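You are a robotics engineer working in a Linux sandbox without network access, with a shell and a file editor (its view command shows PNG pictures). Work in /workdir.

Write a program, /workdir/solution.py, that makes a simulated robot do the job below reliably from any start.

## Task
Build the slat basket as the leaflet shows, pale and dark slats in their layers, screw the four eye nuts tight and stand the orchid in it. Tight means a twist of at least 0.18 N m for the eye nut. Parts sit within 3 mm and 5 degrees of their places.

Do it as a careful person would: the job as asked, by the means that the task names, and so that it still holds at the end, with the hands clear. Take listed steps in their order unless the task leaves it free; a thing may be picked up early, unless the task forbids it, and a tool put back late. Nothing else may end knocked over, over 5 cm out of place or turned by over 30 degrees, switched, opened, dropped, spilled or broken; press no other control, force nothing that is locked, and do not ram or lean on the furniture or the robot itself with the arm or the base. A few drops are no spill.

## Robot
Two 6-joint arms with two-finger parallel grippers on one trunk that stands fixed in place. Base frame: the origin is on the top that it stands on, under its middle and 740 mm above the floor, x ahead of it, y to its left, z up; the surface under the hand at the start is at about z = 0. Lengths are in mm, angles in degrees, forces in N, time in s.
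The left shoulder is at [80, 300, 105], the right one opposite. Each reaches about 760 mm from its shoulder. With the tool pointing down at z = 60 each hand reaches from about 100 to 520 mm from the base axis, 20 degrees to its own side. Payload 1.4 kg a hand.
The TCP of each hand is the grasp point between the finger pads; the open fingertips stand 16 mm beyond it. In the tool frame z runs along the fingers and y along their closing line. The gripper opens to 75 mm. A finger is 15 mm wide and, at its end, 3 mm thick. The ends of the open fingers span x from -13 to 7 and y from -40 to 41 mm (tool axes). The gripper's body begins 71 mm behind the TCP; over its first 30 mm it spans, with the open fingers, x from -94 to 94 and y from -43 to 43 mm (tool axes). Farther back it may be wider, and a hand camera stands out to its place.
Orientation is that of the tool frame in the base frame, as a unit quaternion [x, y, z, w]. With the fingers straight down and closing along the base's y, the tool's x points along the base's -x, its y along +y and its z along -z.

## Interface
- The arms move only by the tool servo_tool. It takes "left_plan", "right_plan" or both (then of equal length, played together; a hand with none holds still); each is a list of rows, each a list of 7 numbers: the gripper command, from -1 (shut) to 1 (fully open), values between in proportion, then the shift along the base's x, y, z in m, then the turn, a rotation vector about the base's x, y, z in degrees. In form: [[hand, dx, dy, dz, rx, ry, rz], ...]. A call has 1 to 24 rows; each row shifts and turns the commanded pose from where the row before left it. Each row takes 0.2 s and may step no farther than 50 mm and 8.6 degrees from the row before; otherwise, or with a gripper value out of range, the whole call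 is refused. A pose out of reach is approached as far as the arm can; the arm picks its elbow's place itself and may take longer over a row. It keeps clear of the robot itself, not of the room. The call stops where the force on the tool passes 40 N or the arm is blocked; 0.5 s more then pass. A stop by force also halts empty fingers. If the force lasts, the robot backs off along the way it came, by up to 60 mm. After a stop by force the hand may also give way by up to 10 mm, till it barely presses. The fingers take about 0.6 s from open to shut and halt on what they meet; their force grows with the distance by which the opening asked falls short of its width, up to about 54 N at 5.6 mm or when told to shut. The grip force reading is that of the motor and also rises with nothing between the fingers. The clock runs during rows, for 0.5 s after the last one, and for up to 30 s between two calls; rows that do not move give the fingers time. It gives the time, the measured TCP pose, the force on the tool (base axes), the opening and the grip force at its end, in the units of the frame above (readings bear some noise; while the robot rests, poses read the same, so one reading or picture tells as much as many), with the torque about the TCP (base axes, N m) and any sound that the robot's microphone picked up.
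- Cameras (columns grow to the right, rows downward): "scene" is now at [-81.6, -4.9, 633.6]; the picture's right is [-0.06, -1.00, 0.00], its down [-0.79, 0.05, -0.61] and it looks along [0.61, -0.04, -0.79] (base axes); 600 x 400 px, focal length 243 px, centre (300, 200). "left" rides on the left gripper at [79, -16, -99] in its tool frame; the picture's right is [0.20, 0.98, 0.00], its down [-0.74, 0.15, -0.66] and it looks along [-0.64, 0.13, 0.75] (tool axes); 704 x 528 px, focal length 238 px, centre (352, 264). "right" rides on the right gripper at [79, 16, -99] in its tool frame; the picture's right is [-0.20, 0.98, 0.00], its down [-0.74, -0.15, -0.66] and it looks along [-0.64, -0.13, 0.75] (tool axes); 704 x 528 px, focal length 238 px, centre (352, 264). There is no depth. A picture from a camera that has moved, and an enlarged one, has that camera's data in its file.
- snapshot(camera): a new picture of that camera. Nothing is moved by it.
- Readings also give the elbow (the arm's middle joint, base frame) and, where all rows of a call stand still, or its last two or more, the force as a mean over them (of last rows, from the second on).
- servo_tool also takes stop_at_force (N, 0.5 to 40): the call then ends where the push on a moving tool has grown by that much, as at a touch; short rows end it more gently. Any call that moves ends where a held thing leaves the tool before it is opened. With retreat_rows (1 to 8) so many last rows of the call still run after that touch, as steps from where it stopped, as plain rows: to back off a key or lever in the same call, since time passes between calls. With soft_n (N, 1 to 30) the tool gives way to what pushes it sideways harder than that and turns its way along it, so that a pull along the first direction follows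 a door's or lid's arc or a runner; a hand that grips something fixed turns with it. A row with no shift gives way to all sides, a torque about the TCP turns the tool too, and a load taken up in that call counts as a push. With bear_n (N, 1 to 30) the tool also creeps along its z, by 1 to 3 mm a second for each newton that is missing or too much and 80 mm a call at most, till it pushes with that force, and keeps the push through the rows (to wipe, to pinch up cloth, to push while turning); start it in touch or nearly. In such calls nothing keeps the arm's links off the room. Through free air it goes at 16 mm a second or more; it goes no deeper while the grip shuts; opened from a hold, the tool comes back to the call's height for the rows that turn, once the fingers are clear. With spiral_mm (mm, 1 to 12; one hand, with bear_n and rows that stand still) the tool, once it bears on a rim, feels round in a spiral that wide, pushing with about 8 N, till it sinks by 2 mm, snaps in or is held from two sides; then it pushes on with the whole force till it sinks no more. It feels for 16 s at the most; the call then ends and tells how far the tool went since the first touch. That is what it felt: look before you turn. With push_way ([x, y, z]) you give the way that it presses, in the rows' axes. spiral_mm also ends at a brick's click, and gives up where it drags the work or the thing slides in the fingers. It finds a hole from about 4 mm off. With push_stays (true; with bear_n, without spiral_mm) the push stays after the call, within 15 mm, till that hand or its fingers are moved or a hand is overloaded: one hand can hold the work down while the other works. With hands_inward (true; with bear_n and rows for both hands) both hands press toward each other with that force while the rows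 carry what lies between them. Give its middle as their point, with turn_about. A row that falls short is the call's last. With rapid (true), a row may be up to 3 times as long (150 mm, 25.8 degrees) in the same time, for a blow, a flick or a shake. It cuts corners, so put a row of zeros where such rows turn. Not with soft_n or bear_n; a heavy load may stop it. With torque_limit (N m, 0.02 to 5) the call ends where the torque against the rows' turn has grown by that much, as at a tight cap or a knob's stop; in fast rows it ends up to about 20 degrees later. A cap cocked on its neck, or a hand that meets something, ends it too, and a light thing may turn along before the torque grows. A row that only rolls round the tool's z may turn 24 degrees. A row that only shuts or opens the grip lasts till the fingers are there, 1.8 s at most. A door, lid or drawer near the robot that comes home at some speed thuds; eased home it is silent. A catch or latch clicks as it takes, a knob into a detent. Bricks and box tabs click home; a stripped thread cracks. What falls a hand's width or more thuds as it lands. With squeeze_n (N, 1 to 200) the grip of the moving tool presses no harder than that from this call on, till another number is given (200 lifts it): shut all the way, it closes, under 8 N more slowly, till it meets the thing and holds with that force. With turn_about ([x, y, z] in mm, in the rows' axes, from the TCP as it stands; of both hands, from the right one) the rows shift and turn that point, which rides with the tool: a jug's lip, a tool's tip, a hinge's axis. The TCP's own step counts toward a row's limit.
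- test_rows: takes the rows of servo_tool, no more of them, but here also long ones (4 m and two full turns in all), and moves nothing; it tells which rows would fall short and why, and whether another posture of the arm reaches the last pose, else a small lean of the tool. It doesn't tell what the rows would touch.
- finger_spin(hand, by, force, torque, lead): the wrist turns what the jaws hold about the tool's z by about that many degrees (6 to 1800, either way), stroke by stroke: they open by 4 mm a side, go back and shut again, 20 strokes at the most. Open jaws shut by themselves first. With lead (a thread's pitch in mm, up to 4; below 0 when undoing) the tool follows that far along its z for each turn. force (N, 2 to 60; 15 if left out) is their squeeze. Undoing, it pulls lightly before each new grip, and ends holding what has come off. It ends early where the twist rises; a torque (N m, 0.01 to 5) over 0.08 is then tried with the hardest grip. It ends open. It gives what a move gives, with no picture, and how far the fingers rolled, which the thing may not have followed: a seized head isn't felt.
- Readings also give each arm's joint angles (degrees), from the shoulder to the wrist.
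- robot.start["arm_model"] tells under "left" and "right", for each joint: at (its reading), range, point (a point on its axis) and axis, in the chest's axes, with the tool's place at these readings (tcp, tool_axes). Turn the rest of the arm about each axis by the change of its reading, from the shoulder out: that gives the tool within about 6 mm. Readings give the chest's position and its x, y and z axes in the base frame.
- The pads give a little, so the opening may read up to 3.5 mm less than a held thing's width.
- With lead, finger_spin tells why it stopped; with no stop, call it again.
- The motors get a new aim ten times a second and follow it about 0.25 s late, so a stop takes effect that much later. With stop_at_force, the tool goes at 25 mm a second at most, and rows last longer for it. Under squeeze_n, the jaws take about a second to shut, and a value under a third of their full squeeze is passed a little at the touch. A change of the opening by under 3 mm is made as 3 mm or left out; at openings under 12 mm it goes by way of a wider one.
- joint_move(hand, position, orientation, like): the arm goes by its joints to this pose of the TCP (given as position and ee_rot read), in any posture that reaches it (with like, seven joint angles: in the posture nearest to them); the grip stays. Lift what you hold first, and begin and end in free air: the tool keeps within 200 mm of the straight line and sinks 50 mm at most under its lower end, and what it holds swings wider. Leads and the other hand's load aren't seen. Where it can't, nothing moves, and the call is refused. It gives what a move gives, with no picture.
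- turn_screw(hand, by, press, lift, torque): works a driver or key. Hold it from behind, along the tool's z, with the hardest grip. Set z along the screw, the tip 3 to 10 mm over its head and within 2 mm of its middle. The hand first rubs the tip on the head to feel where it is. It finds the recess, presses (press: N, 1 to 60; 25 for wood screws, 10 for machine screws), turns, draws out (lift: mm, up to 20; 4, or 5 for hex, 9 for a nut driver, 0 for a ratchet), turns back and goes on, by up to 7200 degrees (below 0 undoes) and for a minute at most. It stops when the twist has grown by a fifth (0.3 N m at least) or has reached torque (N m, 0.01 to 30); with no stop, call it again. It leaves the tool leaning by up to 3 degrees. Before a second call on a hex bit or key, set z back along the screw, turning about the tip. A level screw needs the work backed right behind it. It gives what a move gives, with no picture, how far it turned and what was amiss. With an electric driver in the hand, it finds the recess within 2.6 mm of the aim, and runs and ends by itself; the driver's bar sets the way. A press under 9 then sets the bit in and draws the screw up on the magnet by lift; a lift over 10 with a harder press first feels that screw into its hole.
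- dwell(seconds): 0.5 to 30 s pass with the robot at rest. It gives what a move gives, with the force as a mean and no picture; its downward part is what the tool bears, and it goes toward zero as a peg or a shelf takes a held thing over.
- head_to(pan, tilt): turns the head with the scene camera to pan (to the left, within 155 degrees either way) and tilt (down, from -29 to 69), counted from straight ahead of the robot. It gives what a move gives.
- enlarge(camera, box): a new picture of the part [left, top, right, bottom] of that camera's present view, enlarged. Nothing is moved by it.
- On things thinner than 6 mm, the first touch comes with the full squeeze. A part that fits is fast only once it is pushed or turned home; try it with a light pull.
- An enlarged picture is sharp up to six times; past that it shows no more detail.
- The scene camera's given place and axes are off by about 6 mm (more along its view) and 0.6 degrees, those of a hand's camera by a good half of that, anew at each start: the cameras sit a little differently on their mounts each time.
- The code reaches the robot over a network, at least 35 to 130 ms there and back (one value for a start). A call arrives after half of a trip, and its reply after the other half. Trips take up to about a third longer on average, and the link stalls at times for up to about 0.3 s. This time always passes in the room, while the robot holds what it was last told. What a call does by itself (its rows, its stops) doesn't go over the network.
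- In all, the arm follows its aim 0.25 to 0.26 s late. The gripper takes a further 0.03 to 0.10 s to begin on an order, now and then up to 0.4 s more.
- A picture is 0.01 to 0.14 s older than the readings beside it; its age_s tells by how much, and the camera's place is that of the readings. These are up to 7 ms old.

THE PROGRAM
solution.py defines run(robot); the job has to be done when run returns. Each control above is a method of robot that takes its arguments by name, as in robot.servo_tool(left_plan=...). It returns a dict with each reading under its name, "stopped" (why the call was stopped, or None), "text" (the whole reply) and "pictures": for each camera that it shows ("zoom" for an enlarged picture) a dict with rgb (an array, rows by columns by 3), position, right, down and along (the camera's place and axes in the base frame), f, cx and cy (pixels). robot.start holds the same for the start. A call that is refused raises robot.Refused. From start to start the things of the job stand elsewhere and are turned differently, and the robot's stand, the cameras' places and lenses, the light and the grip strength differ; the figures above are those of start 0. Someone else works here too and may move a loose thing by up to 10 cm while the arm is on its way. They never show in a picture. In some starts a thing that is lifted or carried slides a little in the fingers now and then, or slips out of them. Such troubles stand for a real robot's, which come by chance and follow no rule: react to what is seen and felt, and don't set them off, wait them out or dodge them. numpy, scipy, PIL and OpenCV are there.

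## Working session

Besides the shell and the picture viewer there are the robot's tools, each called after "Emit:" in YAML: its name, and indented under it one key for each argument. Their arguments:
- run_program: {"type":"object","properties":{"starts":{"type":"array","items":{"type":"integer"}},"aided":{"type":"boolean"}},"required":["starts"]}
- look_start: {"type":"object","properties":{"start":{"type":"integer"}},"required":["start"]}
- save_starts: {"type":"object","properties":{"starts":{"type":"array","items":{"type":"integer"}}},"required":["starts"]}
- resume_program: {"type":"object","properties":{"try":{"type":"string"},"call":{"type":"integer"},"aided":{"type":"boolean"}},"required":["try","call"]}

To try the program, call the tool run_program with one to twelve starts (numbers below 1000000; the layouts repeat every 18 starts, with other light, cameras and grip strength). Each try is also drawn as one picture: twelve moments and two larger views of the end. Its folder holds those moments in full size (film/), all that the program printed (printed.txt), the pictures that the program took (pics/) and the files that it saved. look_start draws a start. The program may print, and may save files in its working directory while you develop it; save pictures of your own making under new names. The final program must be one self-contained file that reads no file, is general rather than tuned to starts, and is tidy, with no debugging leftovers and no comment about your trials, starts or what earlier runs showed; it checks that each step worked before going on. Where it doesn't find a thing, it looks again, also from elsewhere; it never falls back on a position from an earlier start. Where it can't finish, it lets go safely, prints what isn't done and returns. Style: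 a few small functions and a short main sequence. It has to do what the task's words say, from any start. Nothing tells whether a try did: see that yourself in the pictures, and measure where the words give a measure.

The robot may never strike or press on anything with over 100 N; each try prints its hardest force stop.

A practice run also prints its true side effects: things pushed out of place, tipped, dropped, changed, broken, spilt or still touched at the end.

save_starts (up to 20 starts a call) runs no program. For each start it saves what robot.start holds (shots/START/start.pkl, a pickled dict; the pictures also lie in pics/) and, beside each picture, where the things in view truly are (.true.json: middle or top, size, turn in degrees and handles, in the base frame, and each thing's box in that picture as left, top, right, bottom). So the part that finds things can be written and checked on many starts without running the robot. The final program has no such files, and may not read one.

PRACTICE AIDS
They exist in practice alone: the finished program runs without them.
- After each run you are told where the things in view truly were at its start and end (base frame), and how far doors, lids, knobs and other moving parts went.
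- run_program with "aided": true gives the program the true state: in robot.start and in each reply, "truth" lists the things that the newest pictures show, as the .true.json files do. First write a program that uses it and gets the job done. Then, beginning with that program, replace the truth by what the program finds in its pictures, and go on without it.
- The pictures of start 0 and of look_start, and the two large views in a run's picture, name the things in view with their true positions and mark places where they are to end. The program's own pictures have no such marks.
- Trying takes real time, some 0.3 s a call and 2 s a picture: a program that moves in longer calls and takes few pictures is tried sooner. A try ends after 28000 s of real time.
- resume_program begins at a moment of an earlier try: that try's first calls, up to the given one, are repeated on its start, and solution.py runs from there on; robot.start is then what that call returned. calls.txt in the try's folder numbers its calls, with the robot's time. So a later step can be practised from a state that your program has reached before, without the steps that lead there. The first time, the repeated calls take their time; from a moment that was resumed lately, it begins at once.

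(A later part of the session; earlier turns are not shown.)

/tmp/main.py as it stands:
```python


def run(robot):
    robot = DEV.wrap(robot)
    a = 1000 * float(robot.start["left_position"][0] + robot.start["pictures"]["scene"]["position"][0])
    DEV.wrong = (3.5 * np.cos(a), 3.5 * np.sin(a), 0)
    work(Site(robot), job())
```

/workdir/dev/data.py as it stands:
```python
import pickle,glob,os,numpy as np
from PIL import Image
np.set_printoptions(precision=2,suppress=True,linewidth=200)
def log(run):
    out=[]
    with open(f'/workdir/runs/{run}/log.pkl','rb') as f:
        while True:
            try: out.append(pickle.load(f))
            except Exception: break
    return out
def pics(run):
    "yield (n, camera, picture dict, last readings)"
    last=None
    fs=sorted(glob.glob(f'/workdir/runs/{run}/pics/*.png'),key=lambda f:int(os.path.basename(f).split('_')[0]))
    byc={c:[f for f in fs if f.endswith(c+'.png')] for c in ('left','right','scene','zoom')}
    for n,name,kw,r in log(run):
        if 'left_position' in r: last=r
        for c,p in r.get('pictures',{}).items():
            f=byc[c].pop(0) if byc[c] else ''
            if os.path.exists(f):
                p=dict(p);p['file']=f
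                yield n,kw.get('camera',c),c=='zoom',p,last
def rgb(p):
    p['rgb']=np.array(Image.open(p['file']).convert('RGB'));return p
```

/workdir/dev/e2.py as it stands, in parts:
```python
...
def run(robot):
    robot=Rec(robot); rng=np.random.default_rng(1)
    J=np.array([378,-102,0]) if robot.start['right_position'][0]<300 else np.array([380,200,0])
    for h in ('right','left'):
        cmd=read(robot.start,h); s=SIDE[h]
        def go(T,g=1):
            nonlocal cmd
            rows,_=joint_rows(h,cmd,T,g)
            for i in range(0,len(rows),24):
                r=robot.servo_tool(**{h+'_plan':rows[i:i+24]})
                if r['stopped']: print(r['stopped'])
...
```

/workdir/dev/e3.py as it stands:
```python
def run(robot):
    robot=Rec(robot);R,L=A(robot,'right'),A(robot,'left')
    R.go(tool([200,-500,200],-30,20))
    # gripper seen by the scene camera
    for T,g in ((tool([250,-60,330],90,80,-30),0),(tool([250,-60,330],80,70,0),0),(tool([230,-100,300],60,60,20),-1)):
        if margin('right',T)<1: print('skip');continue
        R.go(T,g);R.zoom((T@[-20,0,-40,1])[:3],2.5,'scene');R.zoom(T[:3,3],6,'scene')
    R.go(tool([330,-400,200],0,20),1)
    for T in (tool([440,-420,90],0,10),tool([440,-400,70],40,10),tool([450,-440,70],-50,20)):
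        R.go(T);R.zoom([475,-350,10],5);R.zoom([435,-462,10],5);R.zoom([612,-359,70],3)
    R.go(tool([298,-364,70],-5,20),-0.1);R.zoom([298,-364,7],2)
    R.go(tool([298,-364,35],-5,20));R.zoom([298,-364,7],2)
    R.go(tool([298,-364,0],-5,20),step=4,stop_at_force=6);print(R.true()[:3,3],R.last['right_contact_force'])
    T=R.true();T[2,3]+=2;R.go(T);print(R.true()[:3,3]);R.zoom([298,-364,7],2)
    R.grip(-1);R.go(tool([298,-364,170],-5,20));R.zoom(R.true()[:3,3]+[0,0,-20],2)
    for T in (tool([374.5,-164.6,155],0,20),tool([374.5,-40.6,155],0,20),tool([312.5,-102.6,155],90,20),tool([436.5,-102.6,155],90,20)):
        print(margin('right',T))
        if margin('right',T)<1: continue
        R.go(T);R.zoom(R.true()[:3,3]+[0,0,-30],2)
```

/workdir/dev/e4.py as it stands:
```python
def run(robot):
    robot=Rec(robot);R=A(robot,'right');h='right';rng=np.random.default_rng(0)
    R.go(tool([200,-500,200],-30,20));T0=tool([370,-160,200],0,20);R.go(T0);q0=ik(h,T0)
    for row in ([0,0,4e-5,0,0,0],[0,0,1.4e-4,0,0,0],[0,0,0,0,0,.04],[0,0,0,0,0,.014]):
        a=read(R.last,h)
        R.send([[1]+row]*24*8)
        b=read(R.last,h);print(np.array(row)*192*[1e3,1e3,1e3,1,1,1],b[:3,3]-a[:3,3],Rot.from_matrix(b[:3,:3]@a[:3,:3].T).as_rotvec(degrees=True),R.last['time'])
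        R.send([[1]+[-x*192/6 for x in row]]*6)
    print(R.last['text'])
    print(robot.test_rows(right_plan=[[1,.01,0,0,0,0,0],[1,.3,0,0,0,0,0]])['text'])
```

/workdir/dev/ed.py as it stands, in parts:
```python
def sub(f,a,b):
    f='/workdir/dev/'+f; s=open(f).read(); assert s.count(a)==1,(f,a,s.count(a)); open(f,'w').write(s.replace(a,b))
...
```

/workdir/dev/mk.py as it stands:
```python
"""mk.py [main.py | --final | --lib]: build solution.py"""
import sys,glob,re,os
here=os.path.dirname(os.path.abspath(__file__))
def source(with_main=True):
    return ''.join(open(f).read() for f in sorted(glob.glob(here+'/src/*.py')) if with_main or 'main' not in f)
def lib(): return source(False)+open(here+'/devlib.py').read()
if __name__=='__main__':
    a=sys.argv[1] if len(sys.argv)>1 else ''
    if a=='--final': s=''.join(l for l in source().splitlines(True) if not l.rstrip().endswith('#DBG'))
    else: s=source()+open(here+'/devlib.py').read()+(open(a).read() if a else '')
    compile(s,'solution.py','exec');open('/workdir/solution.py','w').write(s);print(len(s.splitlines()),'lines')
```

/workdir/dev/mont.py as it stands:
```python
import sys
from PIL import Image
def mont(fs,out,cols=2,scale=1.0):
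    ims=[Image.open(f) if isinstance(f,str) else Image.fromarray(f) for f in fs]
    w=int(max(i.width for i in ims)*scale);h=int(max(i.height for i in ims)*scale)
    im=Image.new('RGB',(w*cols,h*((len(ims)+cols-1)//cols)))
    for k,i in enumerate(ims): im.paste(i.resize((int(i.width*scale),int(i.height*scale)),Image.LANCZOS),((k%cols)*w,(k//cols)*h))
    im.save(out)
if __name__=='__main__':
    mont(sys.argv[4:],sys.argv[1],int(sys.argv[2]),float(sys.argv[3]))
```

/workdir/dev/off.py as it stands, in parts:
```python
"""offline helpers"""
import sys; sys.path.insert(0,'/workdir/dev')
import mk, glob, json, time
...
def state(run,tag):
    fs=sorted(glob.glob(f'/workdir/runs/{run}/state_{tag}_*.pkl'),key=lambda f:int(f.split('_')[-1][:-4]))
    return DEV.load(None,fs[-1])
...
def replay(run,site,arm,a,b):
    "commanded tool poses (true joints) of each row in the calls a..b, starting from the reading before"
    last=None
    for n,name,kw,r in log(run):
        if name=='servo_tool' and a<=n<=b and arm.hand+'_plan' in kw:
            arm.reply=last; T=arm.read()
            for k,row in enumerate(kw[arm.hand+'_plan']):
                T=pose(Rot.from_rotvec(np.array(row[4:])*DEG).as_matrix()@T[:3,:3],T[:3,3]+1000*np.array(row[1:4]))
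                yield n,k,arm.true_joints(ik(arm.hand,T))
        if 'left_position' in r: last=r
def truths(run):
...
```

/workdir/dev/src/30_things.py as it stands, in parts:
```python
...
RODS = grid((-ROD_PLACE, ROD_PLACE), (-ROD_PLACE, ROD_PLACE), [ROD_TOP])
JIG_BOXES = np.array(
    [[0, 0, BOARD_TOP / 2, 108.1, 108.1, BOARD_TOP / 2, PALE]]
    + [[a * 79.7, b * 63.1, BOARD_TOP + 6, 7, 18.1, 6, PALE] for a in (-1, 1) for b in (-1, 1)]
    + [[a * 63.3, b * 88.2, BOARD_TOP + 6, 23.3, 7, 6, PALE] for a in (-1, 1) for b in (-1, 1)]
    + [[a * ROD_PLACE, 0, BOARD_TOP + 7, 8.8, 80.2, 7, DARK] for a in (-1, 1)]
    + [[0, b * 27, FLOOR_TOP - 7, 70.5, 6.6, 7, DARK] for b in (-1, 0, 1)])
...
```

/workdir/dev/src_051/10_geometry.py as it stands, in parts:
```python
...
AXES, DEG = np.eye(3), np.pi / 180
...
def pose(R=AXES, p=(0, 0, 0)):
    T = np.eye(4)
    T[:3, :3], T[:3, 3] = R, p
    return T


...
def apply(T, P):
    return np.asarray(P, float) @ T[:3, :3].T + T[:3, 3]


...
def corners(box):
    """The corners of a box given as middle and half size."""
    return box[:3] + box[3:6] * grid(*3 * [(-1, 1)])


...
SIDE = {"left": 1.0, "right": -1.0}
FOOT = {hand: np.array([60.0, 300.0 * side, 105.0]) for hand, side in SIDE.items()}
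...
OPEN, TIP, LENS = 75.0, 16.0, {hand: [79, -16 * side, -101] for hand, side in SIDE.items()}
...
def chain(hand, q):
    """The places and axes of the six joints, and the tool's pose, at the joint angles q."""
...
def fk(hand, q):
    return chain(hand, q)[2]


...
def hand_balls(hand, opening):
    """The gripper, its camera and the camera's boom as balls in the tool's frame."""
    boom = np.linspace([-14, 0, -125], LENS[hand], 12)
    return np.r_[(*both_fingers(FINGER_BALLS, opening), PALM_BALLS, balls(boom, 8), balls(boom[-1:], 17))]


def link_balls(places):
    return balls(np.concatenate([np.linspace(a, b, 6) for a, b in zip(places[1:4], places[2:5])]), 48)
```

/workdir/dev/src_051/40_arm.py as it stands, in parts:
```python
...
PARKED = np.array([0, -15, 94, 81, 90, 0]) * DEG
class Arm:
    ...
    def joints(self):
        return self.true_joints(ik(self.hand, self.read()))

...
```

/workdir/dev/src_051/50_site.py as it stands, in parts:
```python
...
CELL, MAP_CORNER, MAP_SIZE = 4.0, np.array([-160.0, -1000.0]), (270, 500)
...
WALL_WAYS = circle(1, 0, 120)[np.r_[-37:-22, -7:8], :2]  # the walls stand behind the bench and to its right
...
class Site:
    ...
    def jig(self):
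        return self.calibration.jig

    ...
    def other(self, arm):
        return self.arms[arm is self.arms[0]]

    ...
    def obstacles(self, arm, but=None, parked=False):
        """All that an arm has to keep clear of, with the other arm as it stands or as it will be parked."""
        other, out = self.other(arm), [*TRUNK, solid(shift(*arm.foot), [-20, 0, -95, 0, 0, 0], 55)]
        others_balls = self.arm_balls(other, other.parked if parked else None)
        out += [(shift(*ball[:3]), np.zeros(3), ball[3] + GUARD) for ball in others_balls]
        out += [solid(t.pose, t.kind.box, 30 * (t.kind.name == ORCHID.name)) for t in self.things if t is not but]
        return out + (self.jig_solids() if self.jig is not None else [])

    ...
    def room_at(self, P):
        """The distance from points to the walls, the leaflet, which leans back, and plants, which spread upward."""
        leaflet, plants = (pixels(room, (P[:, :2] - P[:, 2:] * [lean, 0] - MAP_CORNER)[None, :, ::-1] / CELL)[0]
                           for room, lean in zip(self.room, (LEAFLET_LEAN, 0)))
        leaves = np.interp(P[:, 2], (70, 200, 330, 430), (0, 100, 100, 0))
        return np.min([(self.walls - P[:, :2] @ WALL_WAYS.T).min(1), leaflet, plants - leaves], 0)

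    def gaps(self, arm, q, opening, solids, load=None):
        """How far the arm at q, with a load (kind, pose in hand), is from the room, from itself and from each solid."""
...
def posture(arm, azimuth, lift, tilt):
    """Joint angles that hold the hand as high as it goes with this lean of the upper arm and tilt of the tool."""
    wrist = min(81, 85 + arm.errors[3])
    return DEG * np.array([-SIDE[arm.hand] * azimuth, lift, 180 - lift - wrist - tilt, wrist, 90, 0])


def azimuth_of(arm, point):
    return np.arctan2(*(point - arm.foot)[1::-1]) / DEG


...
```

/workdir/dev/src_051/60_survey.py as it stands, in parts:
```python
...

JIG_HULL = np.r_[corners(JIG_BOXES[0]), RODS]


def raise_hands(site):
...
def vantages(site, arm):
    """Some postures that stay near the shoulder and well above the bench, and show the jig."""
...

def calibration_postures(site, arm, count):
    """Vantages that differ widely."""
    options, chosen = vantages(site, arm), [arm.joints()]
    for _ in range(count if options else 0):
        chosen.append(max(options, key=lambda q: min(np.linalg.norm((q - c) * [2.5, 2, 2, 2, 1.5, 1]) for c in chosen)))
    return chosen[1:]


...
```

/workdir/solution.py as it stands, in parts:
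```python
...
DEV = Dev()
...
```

View /workdir/runs/052_start3013/film.png

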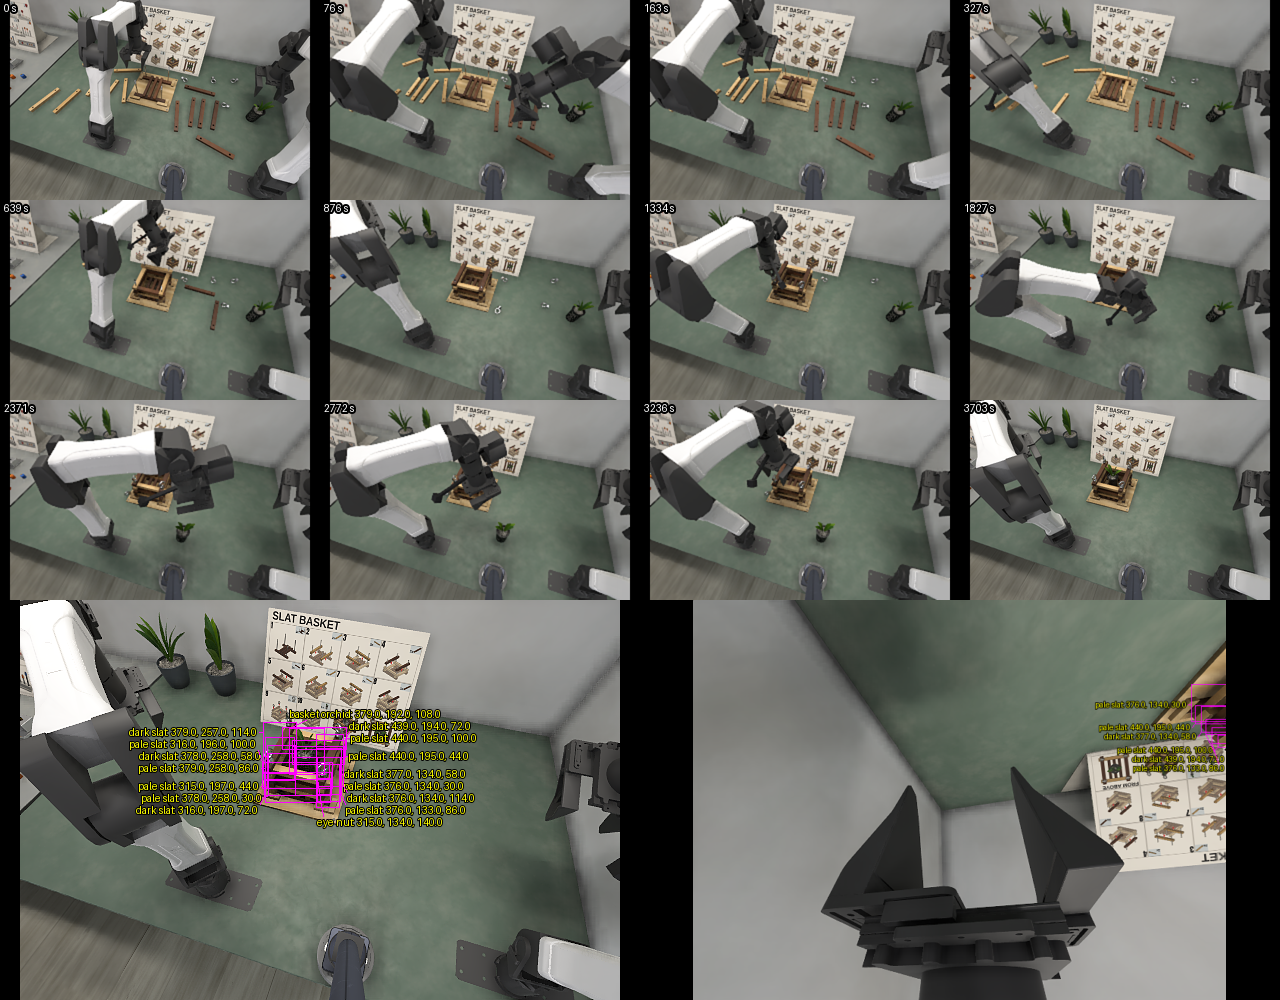

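```bash
cd /workdir/dev; cat > /tmp/k.py <<'E'
import sys; sys.path.insert(0,'/workdir/dev')
from off import *
run='052_start3013'
for n,name,kw,r in log(run):
    if 41<=n<=47 and 'right_position' in r:
        print(n,name,len(kw.get('right_plan',[])),'tcp',r['right_position'],'elbow',r['right_elbow'],'q',r['right_joint angles'],'F',r['right_contact_force'],r['right_ft_torque'],r.get('sound'),'| left',r['left_position'],r['left_elbow'])
        if n==45: print(r['text'][:700])
site=state(run,'trouble'); arm=site.arms[1]
print('jig',site.jig[:3,3],'errors',arm.errors)
q=arm.joints(); places,_,T=arm.chain(q); print(q/DEG); print(np.array(places)); print(link_balls(places))
print('gaps',site.gaps(arm,q,75,site.obstacles(arm))[:8])
for n,k,q in replay(run,site,arm,45,45):
    g=site.gaps(arm,q,75,site.obstacles(arm)); print(n,k,(q/DEG).round(),arm.fk(q)[:3,3].round(),g[:6].round(),g[6:].min().round())
s2=state(run,'17'); print([(t.kind.name,t.pose[:3,3].round()) for t in s2.things], s2.arms[1].errors, s2.walls.round())
E
python3 /tmp/k.py; grep -n "def link_balls" -B2 -A14 src/*.py
```

```text
41 servo_tool 0 tcp [281.7, -300.7, 227.8] elbow [11.0, -298.8, 359.8] q [-0.6, -15.2, 0.0, 93.5, 81.2, 89.4, -0.3] F [0.6, 0.7, -0.1] [-0.02, 0.04, -0.02] None | left [297.3, 302.1, 232.7] [9.1, 300.1, 359.0]
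42 servo_tool 6 tcp [306.3, -185.3, 245.3] elbow [56.1, -302.0, 368.0] q [24.5, -5.4, 0.0, 81.8, 80.8, 89.2, -0.1] F [-1.3, -2.0, -1.9] [0.02, 0.0, 0.07] None | left [297.3, 302.1, 232.7] [9.1, 300.1, 359.0]
45 servo_tool 8 tcp [353.1, -319.2, 205.3] elbow [95.1, -311.6, 368.9] q [-19.4, 3.6, 0.0, 85.7, 84.4, 49.6, -58.4] F [-0.4, -0.3, -0.1] [0.0, 0.05, 0.0] None | left [297.4, 302.0, 232.6] [9.1, 300.1, 359.0]
time: 3099.1
left_position: [297.4, 302.0, 232.6]
left_ee_rot: [0.012, 0.977, 0.006, 0.215]
left_contact_force: [-0.3, 0.3, 0.2]
left_ft_torque: [0.0, 0.01, -0.01]
left_width: 74.6
left_grasp_force: 0.0
left_joint angles: [0.1, -15.5, 0.0, 93.5, 77.2, 90.4, -1.3]
left_elbow: [9.1, 300.1, 359.0]
right_position: [353.1, -319.2, 205.3]
right_ee_rot: [-0.33, 0.877, 0.235, 0.257]
right_contact_force: [-0.4, -0.3, -0.1]
right_ft_torque: [0.0, 0.05, 0.0]
right_width: 74.9
right_grasp_force: 0.0
right_joint angles: [-19.4, 3.6, 0.0, 85.7, 84.4, 49.6, -58.4]
right_elbow: [95.1, -311.6, 368.9]
right joints allow a turn about the tool's z of: [190.0, -60.0]
the right forearm leant on something, up to 1
46 servo_tool 13 tcp [258.4, -295.8, 221.2] elbow [13.9, -298.8, 361.2] q [-0.6, -14.5, 0.0, 93.9, 86.8, 88.2, 1.5] F [0.6, -0.7, 0.6] [-0.01, -0.01, -0.01] None | left [297.3, 302.0, 232.6] [9.1, 300.1, 359.0]
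47 servo_tool 0 tcp [258.4, -295.8, 221.1] elbow [13.9, -298.8, 361.2] q [-0.6, -14.5, 0.0, 93.9, 86.8, 88.2, 1.5] F [1.3, -1.0, 0.8] [-0.01, -0.04, 0.05] None | left [320.7, 181.4, 251.6] [53.9, 303.0, 368.2]
jig [379.31 192.8    0.  ] errors [  0.14  -0.55  -0.33  -6.42   1.14  -2.43   0.     0.07   0.07   0.53   1.5   -0.     0.    -0.    -0.     0.13  -0.    -0.   -17.74   1.22  -0.93  -0.    -0.01   0.     0.26  -0.43  -0.26  -0.
   0.    -0.  ]
[-19.24   3.37  85.81  78.07  51.19 -60.67]
[[  42.26 -298.78  104.07]
 [  61.14 -305.37  104.27]
 [  73.43 -309.24  367.96]
 [ 303.39 -389.39  433.9 ]
 [ 319.46 -395.11  361.89]
 [ 319.46 -395.11  361.89]]
[[  61.14 -305.37  104.27   48.  ]
 [  63.6  -306.15  157.01   48.  ]
 [  66.05 -306.92  209.74   48.  ]
 [  68.51 -307.69  262.48   48.  ]
 [  70.97 -308.47  315.22   48.  ]
 [  73.43 -309.24  367.96   48.  ]
 [  73.43 -309.24  367.96   48.  ]
 [ 119.42 -325.27  381.14   48.  ]
 [ 165.42 -341.3   394.33   48.  ]
 [ 211.41 -357.33  407.52   48.  ]
 [ 257.4  -373.36  420.71   48.  ]
 [ 303.39 -389.39  433.9    48.  ]
 [ 303.39 -389.39  433.9    48.  ]
 [ 306.61 -390.54  419.5    48.  ]
 [ 309.82 -391.68  405.1    48.  ]
 [ 313.03 -392.82  390.69   48.  ]
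 [ 316.25 -393.97  376.29   48.  ]
 [ 319.46 -395.11  361.89   48.  ]]
gaps [751.23 851.      inf 271.66 224.57 154.75 496.47 484.92]
45 0 [ 16.  -4.  83.  76.  82. -13.] [ 321. -205.  241.] [860. 851.  inf 258. 207. 152.] 373.0
45 1 [  7.  -2.  83.  77.  74. -25.] [ 332. -235.  229.] [841. 851.  inf 260. 210. 153.] 409.0
45 2 [ -2.   0.  84.  78.  67. -37.] [ 342. -265.  219.] [794. 851.  inf 263. 214. 154.] 440.0
45 3 [-10.   2.  85.  78.  60. -48.] [ 349. -294.  211.] [761. 851.  inf 267. 219. 154.] 454.0
45 4 [-16.   4.  85.  79.  54. -57.] [ 354. -319.  206.] [742. 851.  inf 271. 224. 155.] 456.0
45 5 [-20.   4.  85.  79.  51. -62.] [ 356. -331.  204.] [737. 851.  inf 273. 226. 155.] 458.0
45 6 [-21.   5.  86.  80.  49. -64.] [ 356. -336.  204.] [735. 851.  inf 274. 228. 155.] 458.0
45 7 [-21.   5.  86.  80.  49. -64.] [ 356. -336.  204.] [735. 851.  inf 274. 228. 155.] 458.0
[('eye nut', array([324., 313.,   5.])), ('orchid', array([172.,  -1.,  -0.]))] [  0.21  -0.09  -0.24  -7.03   1.42  -2.95   0.     0.05   0.07   0.68   0.81   0.     0.    -0.    -0.     0.13  -0.11   0.   -21.62   2.56   1.49  -0.    -0.01   0.    -1.11  -1.1    1.3   -0.
  -0.01   0.01] [408. 414. 420. 424. 426. 434. 442. 448. 481. 517. 551. 584. 617. 647. 676. 849. 841. 830. 818. 802. 785. 766. 748. 786. 822. 856. 887. 916. 943. 966.]
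src/10_geometry.py-209-
src/10_geometry.py-210-
src/10_geometry.py:211:def link_balls(places):
src/10_geometry.py-212-    return balls(np.concatenate([np.linspace(a, b, 6) for a, b in zip(places[1:4], places[2:5])]), 48)
```

```bash
cd /workdir/dev; cat > /tmp/k2.py <<'E'
import sys; sys.path.insert(0,'/workdir/dev')
from off import *
for n,name,kw,r in log('052_start3013'):
    if n==45 and 'text' in r: print(r['text'][660:1000])
runs={}
for d in sorted(glob.glob('/workdir/runs/03[6-9]_*')+glob.glob('/workdir/runs/04[0-7]_*')):
    if glob.glob(d+'/state_0_*.pkl'): runs[int(d.split('_start')[1])%18]=os.path.basename(d)
for L,run in sorted(runs.items()):
    site=state(run,'0'); known=copy.copy(site)
    blank=copy.copy(site); blank.things=[]; blank.walls=np.full(len(WALL_WAYS),9999.); blank.room=np.full((2,*MAP_SIZE),999.,np.float32)
    out=f'L{L} jig {site.jig[:2,3].round()} right wall {site.walls[7]:.0f} back {site.walls[22]:.0f} '
    for arm in site.arms:
        o=site.other(arm); o.joints=lambda: PARKED
        opts=vantages(blank,arm)+vantages(blank,arm)
        del o.joints
        g=np.array([known.gaps(arm,q,OPEN,known.obstacles(arm)[:1])[1] for q in opts])
        out+=f'| {arm.hand} n {len(opts)} room gap min {g.min():.0f} <15: {np.mean(g<15):.2f} outward az {max(SIDE[arm.hand]*azimuth_of(arm,arm.chain(q)[0][4]) for q in opts):.0f} '
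    print(out,flush=True)
E
python3 /tmp/k2.py; grep -n "def hand_balls" -B3 -A16 src/10_geometry.py; grep -n "^SIDE\|^FOOT" src/*.py
```

```text
ight forearm leant on something, up to 15 N
chest position: [0.0, -0.0, 104.9]
chest axes: [[1.0, 0.0, 0.0], [0.0, 1.0, 0.0], [0.0, 0.0, 1.0]]
head pan, tilt: [16.8, 55.1]
stops so far: 1
stopped in row 8 (right hand): the arm was blocked (forearm on something outside); the commanded pose is now the measured one
L0 jig [ 370. -104.] right wall 740 back 736 | left n 180 room gap min 64 <15: 0.00 outward az 15 | right n 180 room gap min 148 <15: 0.00 outward az 19 
L1 jig [ 363. -104.] right wall 740 back 728 | left n 180 room gap min 58 <15: 0.00 outward az 15 | right n 180 room gap min 147 <15: 0.00 outward az 19 
L2 jig [ 388. -149.] right wall 804 back 776 | left n 180 room gap min 67 <15: 0.00 outward az 15 | right n 180 room gap min 172 <15: 0.00 outward az 21 
L3 jig [ 376. -205.] right wall 840 back 744 | left n 180 room gap min 78 <15: 0.00 outward az 15 | right n 180 room gap min 161 <15: 0.00 outward az 19 
L4 jig [ 372. -202.] right wall 836 back 736 | left n 180 room gap min 82 <15: 0.00 outward az 15 | right n 180 room gap min 153 <15: 0.00 outward az 19 
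L5 jig [ 376. -106.] right wall 740 back 744 | left n 180 room gap min 67 <15: 0.00 outward az 15 | right n 180 room gap min 155 <15: 0.00 outward az 19 
L6 jig [ 371. -108.] right wall 744 back 736 | left n 180 room gap min 60 <15: 0.00 outward az 15 | right n 180 room gap min 155 <15: 0.00 outward az 19 
L7 jig [385. 192.] right wall 444 back 748 | left n 180 room gap min 141 <15: 0.00 outward az 21 | right n 180 room gap min 4 <15: 0.01 outward az 19 
L8 jig [ 386. -105.] right wall 748 back 756 | left n 180 room gap min 84 <15: 0.00 outward az 15 | right n 180 room gap min 176 <15: 0.00 outward az 19 
L9 jig [ 373. -104.] right wall 740 back 744 | left n 180 room gap min 70 <15: 0.00 outward az 15 | right n 180 room gap min 150 <15: 0.00 outward az 19 
L10 jig [ 381. -110.] right wall 748 back 748 | left n 180 room gap min 86 <15: 0.00 outward az 15 | right n 180 room gap min 162 <15: 0.00 outward az 19 
L11 jig [ 382. -101.] right wall 736 back 752 | left n 180 room gap min 96 <15: 0.00 outward az 15 | right n 180 room gap min 168 <15: 0.00 outward az 19 
L12 jig [ 379. -104.] right wall 740 back 748 | left n 180 room gap min 67 <15: 0.00 outward az 15 | right n 180 room gap min 142 <15: 0.00 outward az 19 
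L13 jig [ 374. -199.] right wall 840 back 744 | left n 180 room gap min 82 <15: 0.00 outward az 15 | right n 180 room gap min 153 <15: 0.00 outward az 19 
L14 jig [ 387. -102.] right wall 744 back 760 | left n 180 room gap min 77 <15: 0.00 outward az 15 | right n 180 room gap min 177 <15: 0.00 outward az 19 
L15 jig [ 321. -154.] right wall 792 back 692 | left n 180 room gap min 16 <15: 0.00 outward az 15 | right n 179 room gap min 84 <15: 0.00 outward az 21 
L16 jig [ 379. -102.] right wall 736 back 744 | left n 180 room gap min 76 <15: 0.00 outward az 15 | right n 180 room gap min 180 <15: 0.00 outward az 19 
L17 jig [ 374. -107.] right wall 744 back 744 | left n 180 room gap min 86 <15: 0.00 outward az 15 | right n 180 room gap min 117 <15: 0.00 outward az 19 
202-                   balls(grid([-44], [0], (-115, -140, -165)), 36)]
203-
204-
205:def hand_balls(hand, opening):
206-    """The gripper, its camera and the camera's boom as balls in the tool's frame."""
207-    boom = np.linspace([-14, 0, -125], LENS[hand], 12)
208-    return np.r_[(*both_fingers(FINGER_BALLS, opening), PALM_BALLS, balls(boom, 8), balls(boom[-1:], 17))]
209-
210-
211-def link_balls(places):
212-    return balls(np.concatenate([np.linspace(a, b, 6) for a, b in zip(places[1:4], places[2:5])]), 48)
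src/10_geometry.py:110:SIDE = {"left": 1.0, "right": -1.0}
src/10_geometry.py:111:FOOT = {hand: np.array([60.0, 300.0 * side, 105.0]) for hand, side in SIDE.items()}
```

```bash
cd /workdir/dev; cat > /tmp/k3.py <<'E'
import sys; sys.path.insert(0,'/workdir/dev')
from off import *
runs={}
for d in sorted(glob.glob('/workdir/runs/03[6-9]_*')+glob.glob('/workdir/runs/04[0-7]_*')):
    if glob.glob(d+'/state_0_*.pkl'): runs[int(d.split('_start')[1])%18]=os.path.basename(d)
def own(arm,q):
    places,_,T=arm.chain(q); h=hand_balls(arm.hand,OPEN); return np.r_[np.c_[apply(T,h[:,:3]),h[:,3]],link_balls(places)]
for L in (0,3,7,15):
    site=state(runs[L],'0'); known=copy.copy(site)
    blank=copy.copy(site); blank.things=[]; blank.walls=np.full(len(WALL_WAYS),9999.); blank.room=np.full((2,*MAP_SIZE),999.,np.float32)
    for arm in site.arms:
        o=site.other(arm); o.joints=lambda: PARKED
        opts=vantages(blank,arm)+vantages(blank,arm)
        del o.joints
        B=[own(arm,q) for q in opts]
        g=np.array([(known.room_at(b[:,:3])-b[:,3]).min() for b in B])
        out=np.array([(SIDE[arm.hand]*b[:,1]+b[:,3]).max()-300 for b in B]); fw=np.array([(b[:,0]+b[:,3]).max() for b in B]); low=np.array([(b[:,2]-b[:,3]).min() for b in B])
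        az=np.array([SIDE[arm.hand]*azimuth_of(arm,arm.chain(q)[0][4]) for q in opts]); k=g.argmin(); b=B[k]; j=(known.room_at(b[:,:3])-b[:,3]).argmin()
        print(L,arm.hand,'worst',g[k].round(),b[j].round(),'out pct',np.percentile(out,[50,80,90,100]).round(),'fw',np.percentile(fw,[50,80,90,100]).round(),'low',low.min().round())
        for a,f in ((100,999),(100,430),(100,410),(85,410)):
            m=(out<a)&(fw<f); print('    ',a,f,'kept %.2f'%m.mean(),'gap',g[m].min().round(),'az',az[m].min().round(),az[m].max().round())
    b=own(site.arms[1],PARKED); print('parked out',(-b[:,1]+b[:,3]).max()-300,'fw',(b[:,0]+b[:,3]).max())
E
python3 /tmp/k3.py
```

```text
0 left worst 64.0 [482. 293. 316.   0.] out pct [ 54.  73.  89. 130.] fw [324. 399. 423. 482.] low 55.0
     100 999 kept 0.95 gap 64.0 az -88.0 9.0
     100 430 kept 0.88 gap 126.0 az -88.0 9.0
     100 410 kept 0.82 gap 139.0 az -88.0 9.0
     85 410 kept 0.74 gap 139.0 az -88.0 2.0
0 right worst 148.0 [ 501. -283.  278.    0.] out pct [ 54.  76.  87. 144.] fw [357. 407. 431. 504.] low 55.0
     100 999 kept 0.95 gap 148.0 az -82.0 10.0
     100 430 kept 0.84 gap 200.0 az -82.0 10.0
     100 410 kept 0.77 gap 224.0 az -82.0 10.0
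     85 410 kept 0.71 gap 224.0 az -82.0 10.0
parked out 63.83803348601663 fw 342.21761268943374
3 left worst 78.0 [482. 293. 316.   0.] out pct [ 52.  73.  87. 130.] fw [317. 399. 427. 482.] low 54.0
     100 999 kept 0.96 gap 78.0 az -88.0 9.0
     100 430 kept 0.88 gap 137.0 az -88.0 9.0
     100 410 kept 0.83 gap 159.0 az -88.0 9.0
     85 410 kept 0.76 gap 159.0 az -88.0 2.0
3 right worst 161.0 [ 499. -304.  285.    0.] out pct [ 55.  80.  91. 144.] fw [352. 399. 423. 499.] low 55.0
     100 999 kept 0.95 gap 161.0 az -77.0 10.0
     100 430 kept 0.87 gap 222.0 az -77.0 10.0
     100 410 kept 0.80 gap 239.0 az -77.0 10.0
     85 410 kept 0.72 gap 239.0 az -77.0 10.0
parked out 64.54885776478466 fw 337.76689866722097
7 left worst 141.0 [489. 262. 189.   0.] out pct [ 54.  81.  89. 150.] fw [367. 415. 442. 522.] low 50.0
     100 999 kept 0.94 gap 141.0 az -81.0 10.0
     100 430 kept 0.85 gap 205.0 az -81.0 10.0
     100 410 kept 0.74 gap 234.0 az -81.0 5.0
     85 410 kept 0.67 gap 234.0 az -78.0 3.0
7 right worst 4.0 [ 250. -423.  235.   17.] out pct [ 49.  73.  85. 140.] fw [304. 373. 398. 458.] low 58.0
     100 999 kept 0.99 gap 33.0 az -83.0 12.0
     100 430 kept 0.96 gap 33.0 az -83.0 12.0
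     100 410 kept 0.93 gap 33.0 az -83.0 12.0
     85 410 kept 0.83 gap 44.0 az -77.0 8.0
parked out 59.8004202549767 fw 318.53419672767524
15 left worst 16.0 [489. 290. 316.   0.] out pct [ 50.  72.  85. 132.] fw [315. 388. 410. 489.] low 52.0
     100 999 kept 0.97 gap 16.0 az -88.0 9.0
     100 430 kept 0.92 gap 73.0 az -88.0 9.0
     100 410 kept 0.88 gap 88.0 az -88.0 9.0
     85 410 kept 0.82 gap 88.0 az -88.0 3.0
15 right worst 84.0 [ 489. -307.  276.    0.] out pct [ 53.  75.  86. 147.] fw [325. 378. 407. 492.] low 55.0
     100 999 kept 0.96 gap 84.0 az -80.0 10.0
     100 430 kept 0.92 gap 140.0 az -80.0 10.0
     100 410 kept 0.88 gap 140.0 az -80.0 10.0
     85 410 kept 0.81 gap 140.0 az -80.0 10.0
parked out 61.12967310348023 fw 332.6229283606653
```

```bash
cd /workdir/dev; cat > /tmp/e.py <<'E'
from ed import *
sub('src/60_survey.py','''JIG_HULL = np.r_[corners(JIG_BOXES[0]), RODS]
''','''JIG_HULL = np.r_[corners(JIG_BOXES[0]), RODS]
NEAR_SPACE = (365, 90)  # how far ahead of its shoulder and outward an arm may reach before the room is charted
''')
sub('src/60_survey.py','''def calibration_postures(site, arm, count):
    """Vantages that differ widely."""
    options, chosen = vantages(site, arm), [arm.joints()]
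''','''def stays_near(arm, q):
    places, _, T = arm.chain(q)
    hand = hand_balls(arm.hand, OPEN)
    own = np.r_[np.c_[apply(T, hand[:, :3]), hand[:, 3]], link_balls(places)]
    return ((own[:, :2] - FOOT[arm.hand][:2]) * [1, SIDE[arm.hand]] + own[:, 3:] < NEAR_SPACE).all()


def calibration_postures(site, arm, count):
    """Vantages that differ widely."""
    options, chosen = [q for q in vantages(site, arm) if stays_near(arm, q)], [arm.joints()]
''')
E
PYTHONPATH=. python3 /tmp/e.py
cat > /tmp/k4.py <<'E'
import sys; sys.path.insert(0,'/workdir/dev')
from off import *
import off
runs={}
for d in sorted(glob.glob('/workdir/runs/03[6-9]_*')+glob.glob('/workdir/runs/04[0-7]_*')):
    if glob.glob(d+'/state_0_*.pkl'): runs[int(d.split('_start')[1])%18]=os.path.basename(d)
def own(arm,q):
    places,_,T=arm.chain(q); h=hand_balls(arm.hand,OPEN); return np.r_[np.c_[apply(T,h[:,:3]),h[:,3]],link_balls(places)[3:]]
real=off.stays_near
for L in map(int,sys.argv[1:]):
    site=state(runs[L],'0'); known=copy.copy(site); out=f'L{L}'
    blank=copy.copy(site); blank.things=[]; blank.walls=np.full(len(WALL_WAYS),9999.); blank.room=np.full((2,*MAP_SIZE),999.,np.float32)
    for arm in site.arms:
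      for name,f in (('old',lambda a,q:True),('new',real))[L not in (7,15):]:
        off.stays_near=f; gs=[]; lows=[]; sp=[]
        for seed in range(6 if L in (7,15) else 2):
            blank.dice=np.random.default_rng(seed); o=site.other(arm); o.joints=lambda: PARKED
            q0=posture(arm,-SIDE[arm.hand]*25,-5,22); arm.joints=lambda: q0
            qs=[q0,*calibration_postures(blank,arm,11),PARKED]; del o.joints, arm.joints
            B=[own(arm,q) for a,b in zip(qs,qs[1:]) for q in np.linspace(a,b,10)]
            gs.append(min((known.room_at(b[:,:3])-b[:,3]).min() for b in B)); lows.append(min((b[:,2]-b[:,3]).min() for b in B)); sp.append(np.std(qs[1:-1],0)/DEG)
        out+=f' | {arm.hand} {name} gap {min(gs):.0f} low {min(lows):.0f}'+(f' spread {np.mean(sp,0).round()}' if L in (7,15) else '')
    print(out,flush=True)
E
(python3 /tmp/k4.py 7 0 1 2 3 4 5 6 8 > /tmp/pa.txt 2>&1 & python3 /tmp/k4.py 15 9 10 11 12 13 14 16 17 > /tmp/pb.txt 2>&1; wait); cat /tmp/pa.txt /tmp/pb.txt
```

```text
L7 | left old gap 141 low 155 spread [31. 10. 13.  8. 21. 50.] | left new gap 224 low 159 spread [26.  9. 11.  8. 21. 40.] | right old gap 7 low 158 spread [28.  9. 13. 10. 23. 41.] | right new gap 43 low 158 spread [24.  8. 12. 10. 22. 41.]
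L0 | left new gap 120 low 170 | right new gap 219 low 158
L1 | left new gap 118 low 164 | right new gap 207 low 158
L2 | left new gap 143 low 165 | right new gap 253 low 158
L3 | left new gap 138 low 173 | right new gap 241 low 158
L4 | left new gap 142 low 172 | right new gap 234 low 156
L5 | left new gap 128 low 172 | right new gap 226 low 158
L6 | left new gap 122 low 171 | right new gap 219 low 158
L8 | left new gap 145 low 164 | right new gap 245 low 159
L15 | left old gap -5 low 157 spread [29. 11. 15. 12. 24. 41.] | left new gap 73 low 157 spread [23. 11. 15. 12. 23. 41.] | right old gap 76 low 144 spread [30. 10. 13.  8. 20. 46.] | right new gap 144 low 155 spread [26.  9. 11.  7. 19. 42.]
L9 | left new gap 131 low 167 | right new gap 214 low 158
L10 | left new gap 143 low 164 | right new gap 226 low 158
L11 | left new gap 143 low 166 | right new gap 235 low 159
L12 | left new gap 129 low 170 | right new gap 202 low 158
L13 | left new gap 140 low 161 | right new gap 238 low 158
L14 | left new gap 136 low 164 | right new gap 248 low 159
L16 | left new gap 138 low 164 | right new gap 234 low 158
L17 | left new gap 132 low 164 | right new gap 174 low 159
```

```bash
cd /workdir/dev; grep -n "def learn_fingertips" -A36 src/40_arm.py; grep -h "\] tips" ../runs/047_*/say.txt | awk '{print $NF}' | sort -n | tr '\n' ' '; echo; sed -n '/held 0.9 72/,$p' ../runs/052_start3013/say.txt | grep -E "tight|DONE|head|stands|again" | cut -c1-150
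```

```text
281:def learn_fingertips(arm, pictures):
282-    """Correct the camera's place on the hand by the fingertips, the one thing that is dark in all these pictures."""
283-    bright = cv2.GaussianBlur(np.sort([p["rgb"].max(-1) for p in pictures], axis=0)[-2].astype(np.float32), (0, 0), 1)
284-    tips = fingertips(arm)
285-
286-    def spots(error, points=tips):
287-        return Lens(pictures[0], arm.mount @ nudge(error)).spots(points)
288-
289-    error = arm.errors[CAMERA]
290-    ways = unit(spots(error) - spots(error, tips * [0, 1.1, 0]))
291-    found = np.array([apex_pixel(bright, spot, way) for spot, way in zip(spots(error), ways)])
292-    DEV.tips(arm, bright, found)  #DBG
293-    J = np.array([(spots(error + 1e-4 * e) - spots(error)).ravel() / 1e-4 for e in np.eye(6)]).T
294-    miss, noise = (found - spots(error)).ravel() + J @ error, 0.6 * pictures[0]["f"] / 800
295-    weight = np.linalg.inv(noise ** 2 * np.eye(4) + 0.3 ** 2 * J[:, :3] @ J[:, :3].T)
296-    certainty = arm.certainty[CAMERA, CAMERA] + J.T @ weight @ J
297-    estimate = np.linalg.solve(certainty, J.T @ weight @ miss)
298-    if (miss - J @ estimate) @ weight @ miss < 40:
299-        arm.expected[CAMERA], arm.certainty[CAMERA, CAMERA], arm.mask_margin = estimate, certainty, 1.5
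300-    say("tips", arm.hand, error[:3], estimate[:3], (miss - J @ estimate) @ weight @ miss)  #DBG
0.09 0.3 0.35 0.6 0.7 0.87 1.03 1.03 1.33 1.5 1.59 1.9 2.56 2.63 2.86 3.21 3.35 3.52 3.58 3.88 4.27 4.33 4.48 4.51 
[319 3641s 551r]  tight 1979.29 0.5
[321 3644s 552r] DONE screw on eye nut 4
[345 3691s 582r]  stands 0.76
[345 3691s 582r] DONE stand the orchid in the basket
[347 3697s 585r]  head 0.5 0.54 [1.67 0.03 0.  ] -90.0
[347 3697s 585r] DONE centre the orchid
```

```bash
cd /workdir/dev; python3 mk.py --final; python3 /tmp/lint.py; awk 'length>120' ../solution.py | wc -l; grep -c "DEV\|DBG" ../solution.py; grep -n "open(\|pickle\|truth" ../solution.py; cp ../solution.py final_053.py; rm -rf src_053; cp -r src src_053; diff final_051.py final_053.py; for s in 3045 3046 3047 3048 3049 3051 3052 3053 3057 3067 3086 3075; do ls -d ../runs/*_start$s 2>/dev/null; done
```

```text
2333 lines
unused arg closely view
undefined set()
0
0
1383a1384
> NEAR_SPACE = (365, 90)  # how far ahead of its shoulder and outward an arm may reach before the room is charted
1442a1444,1450
> def stays_near(arm, q):
>     places, _, T = arm.chain(q)
>     hand = hand_balls(arm.hand, OPEN)
>     own = np.r_[np.c_[apply(T, hand[:, :3]), hand[:, 3]], link_balls(places)]
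>     return ((own[:, :2] - FOOT[arm.hand][:2]) * [1, SIDE[arm.hand]] + own[:, 3:] < NEAR_SPACE).all()
> 
> 
1445c1453
<     options, chosen = vantages(site, arm), [arm.joints()]
---
>     options, chosen = [q for q in vantages(site, arm) if stays_near(arm, q)], [arm.joints()]
```

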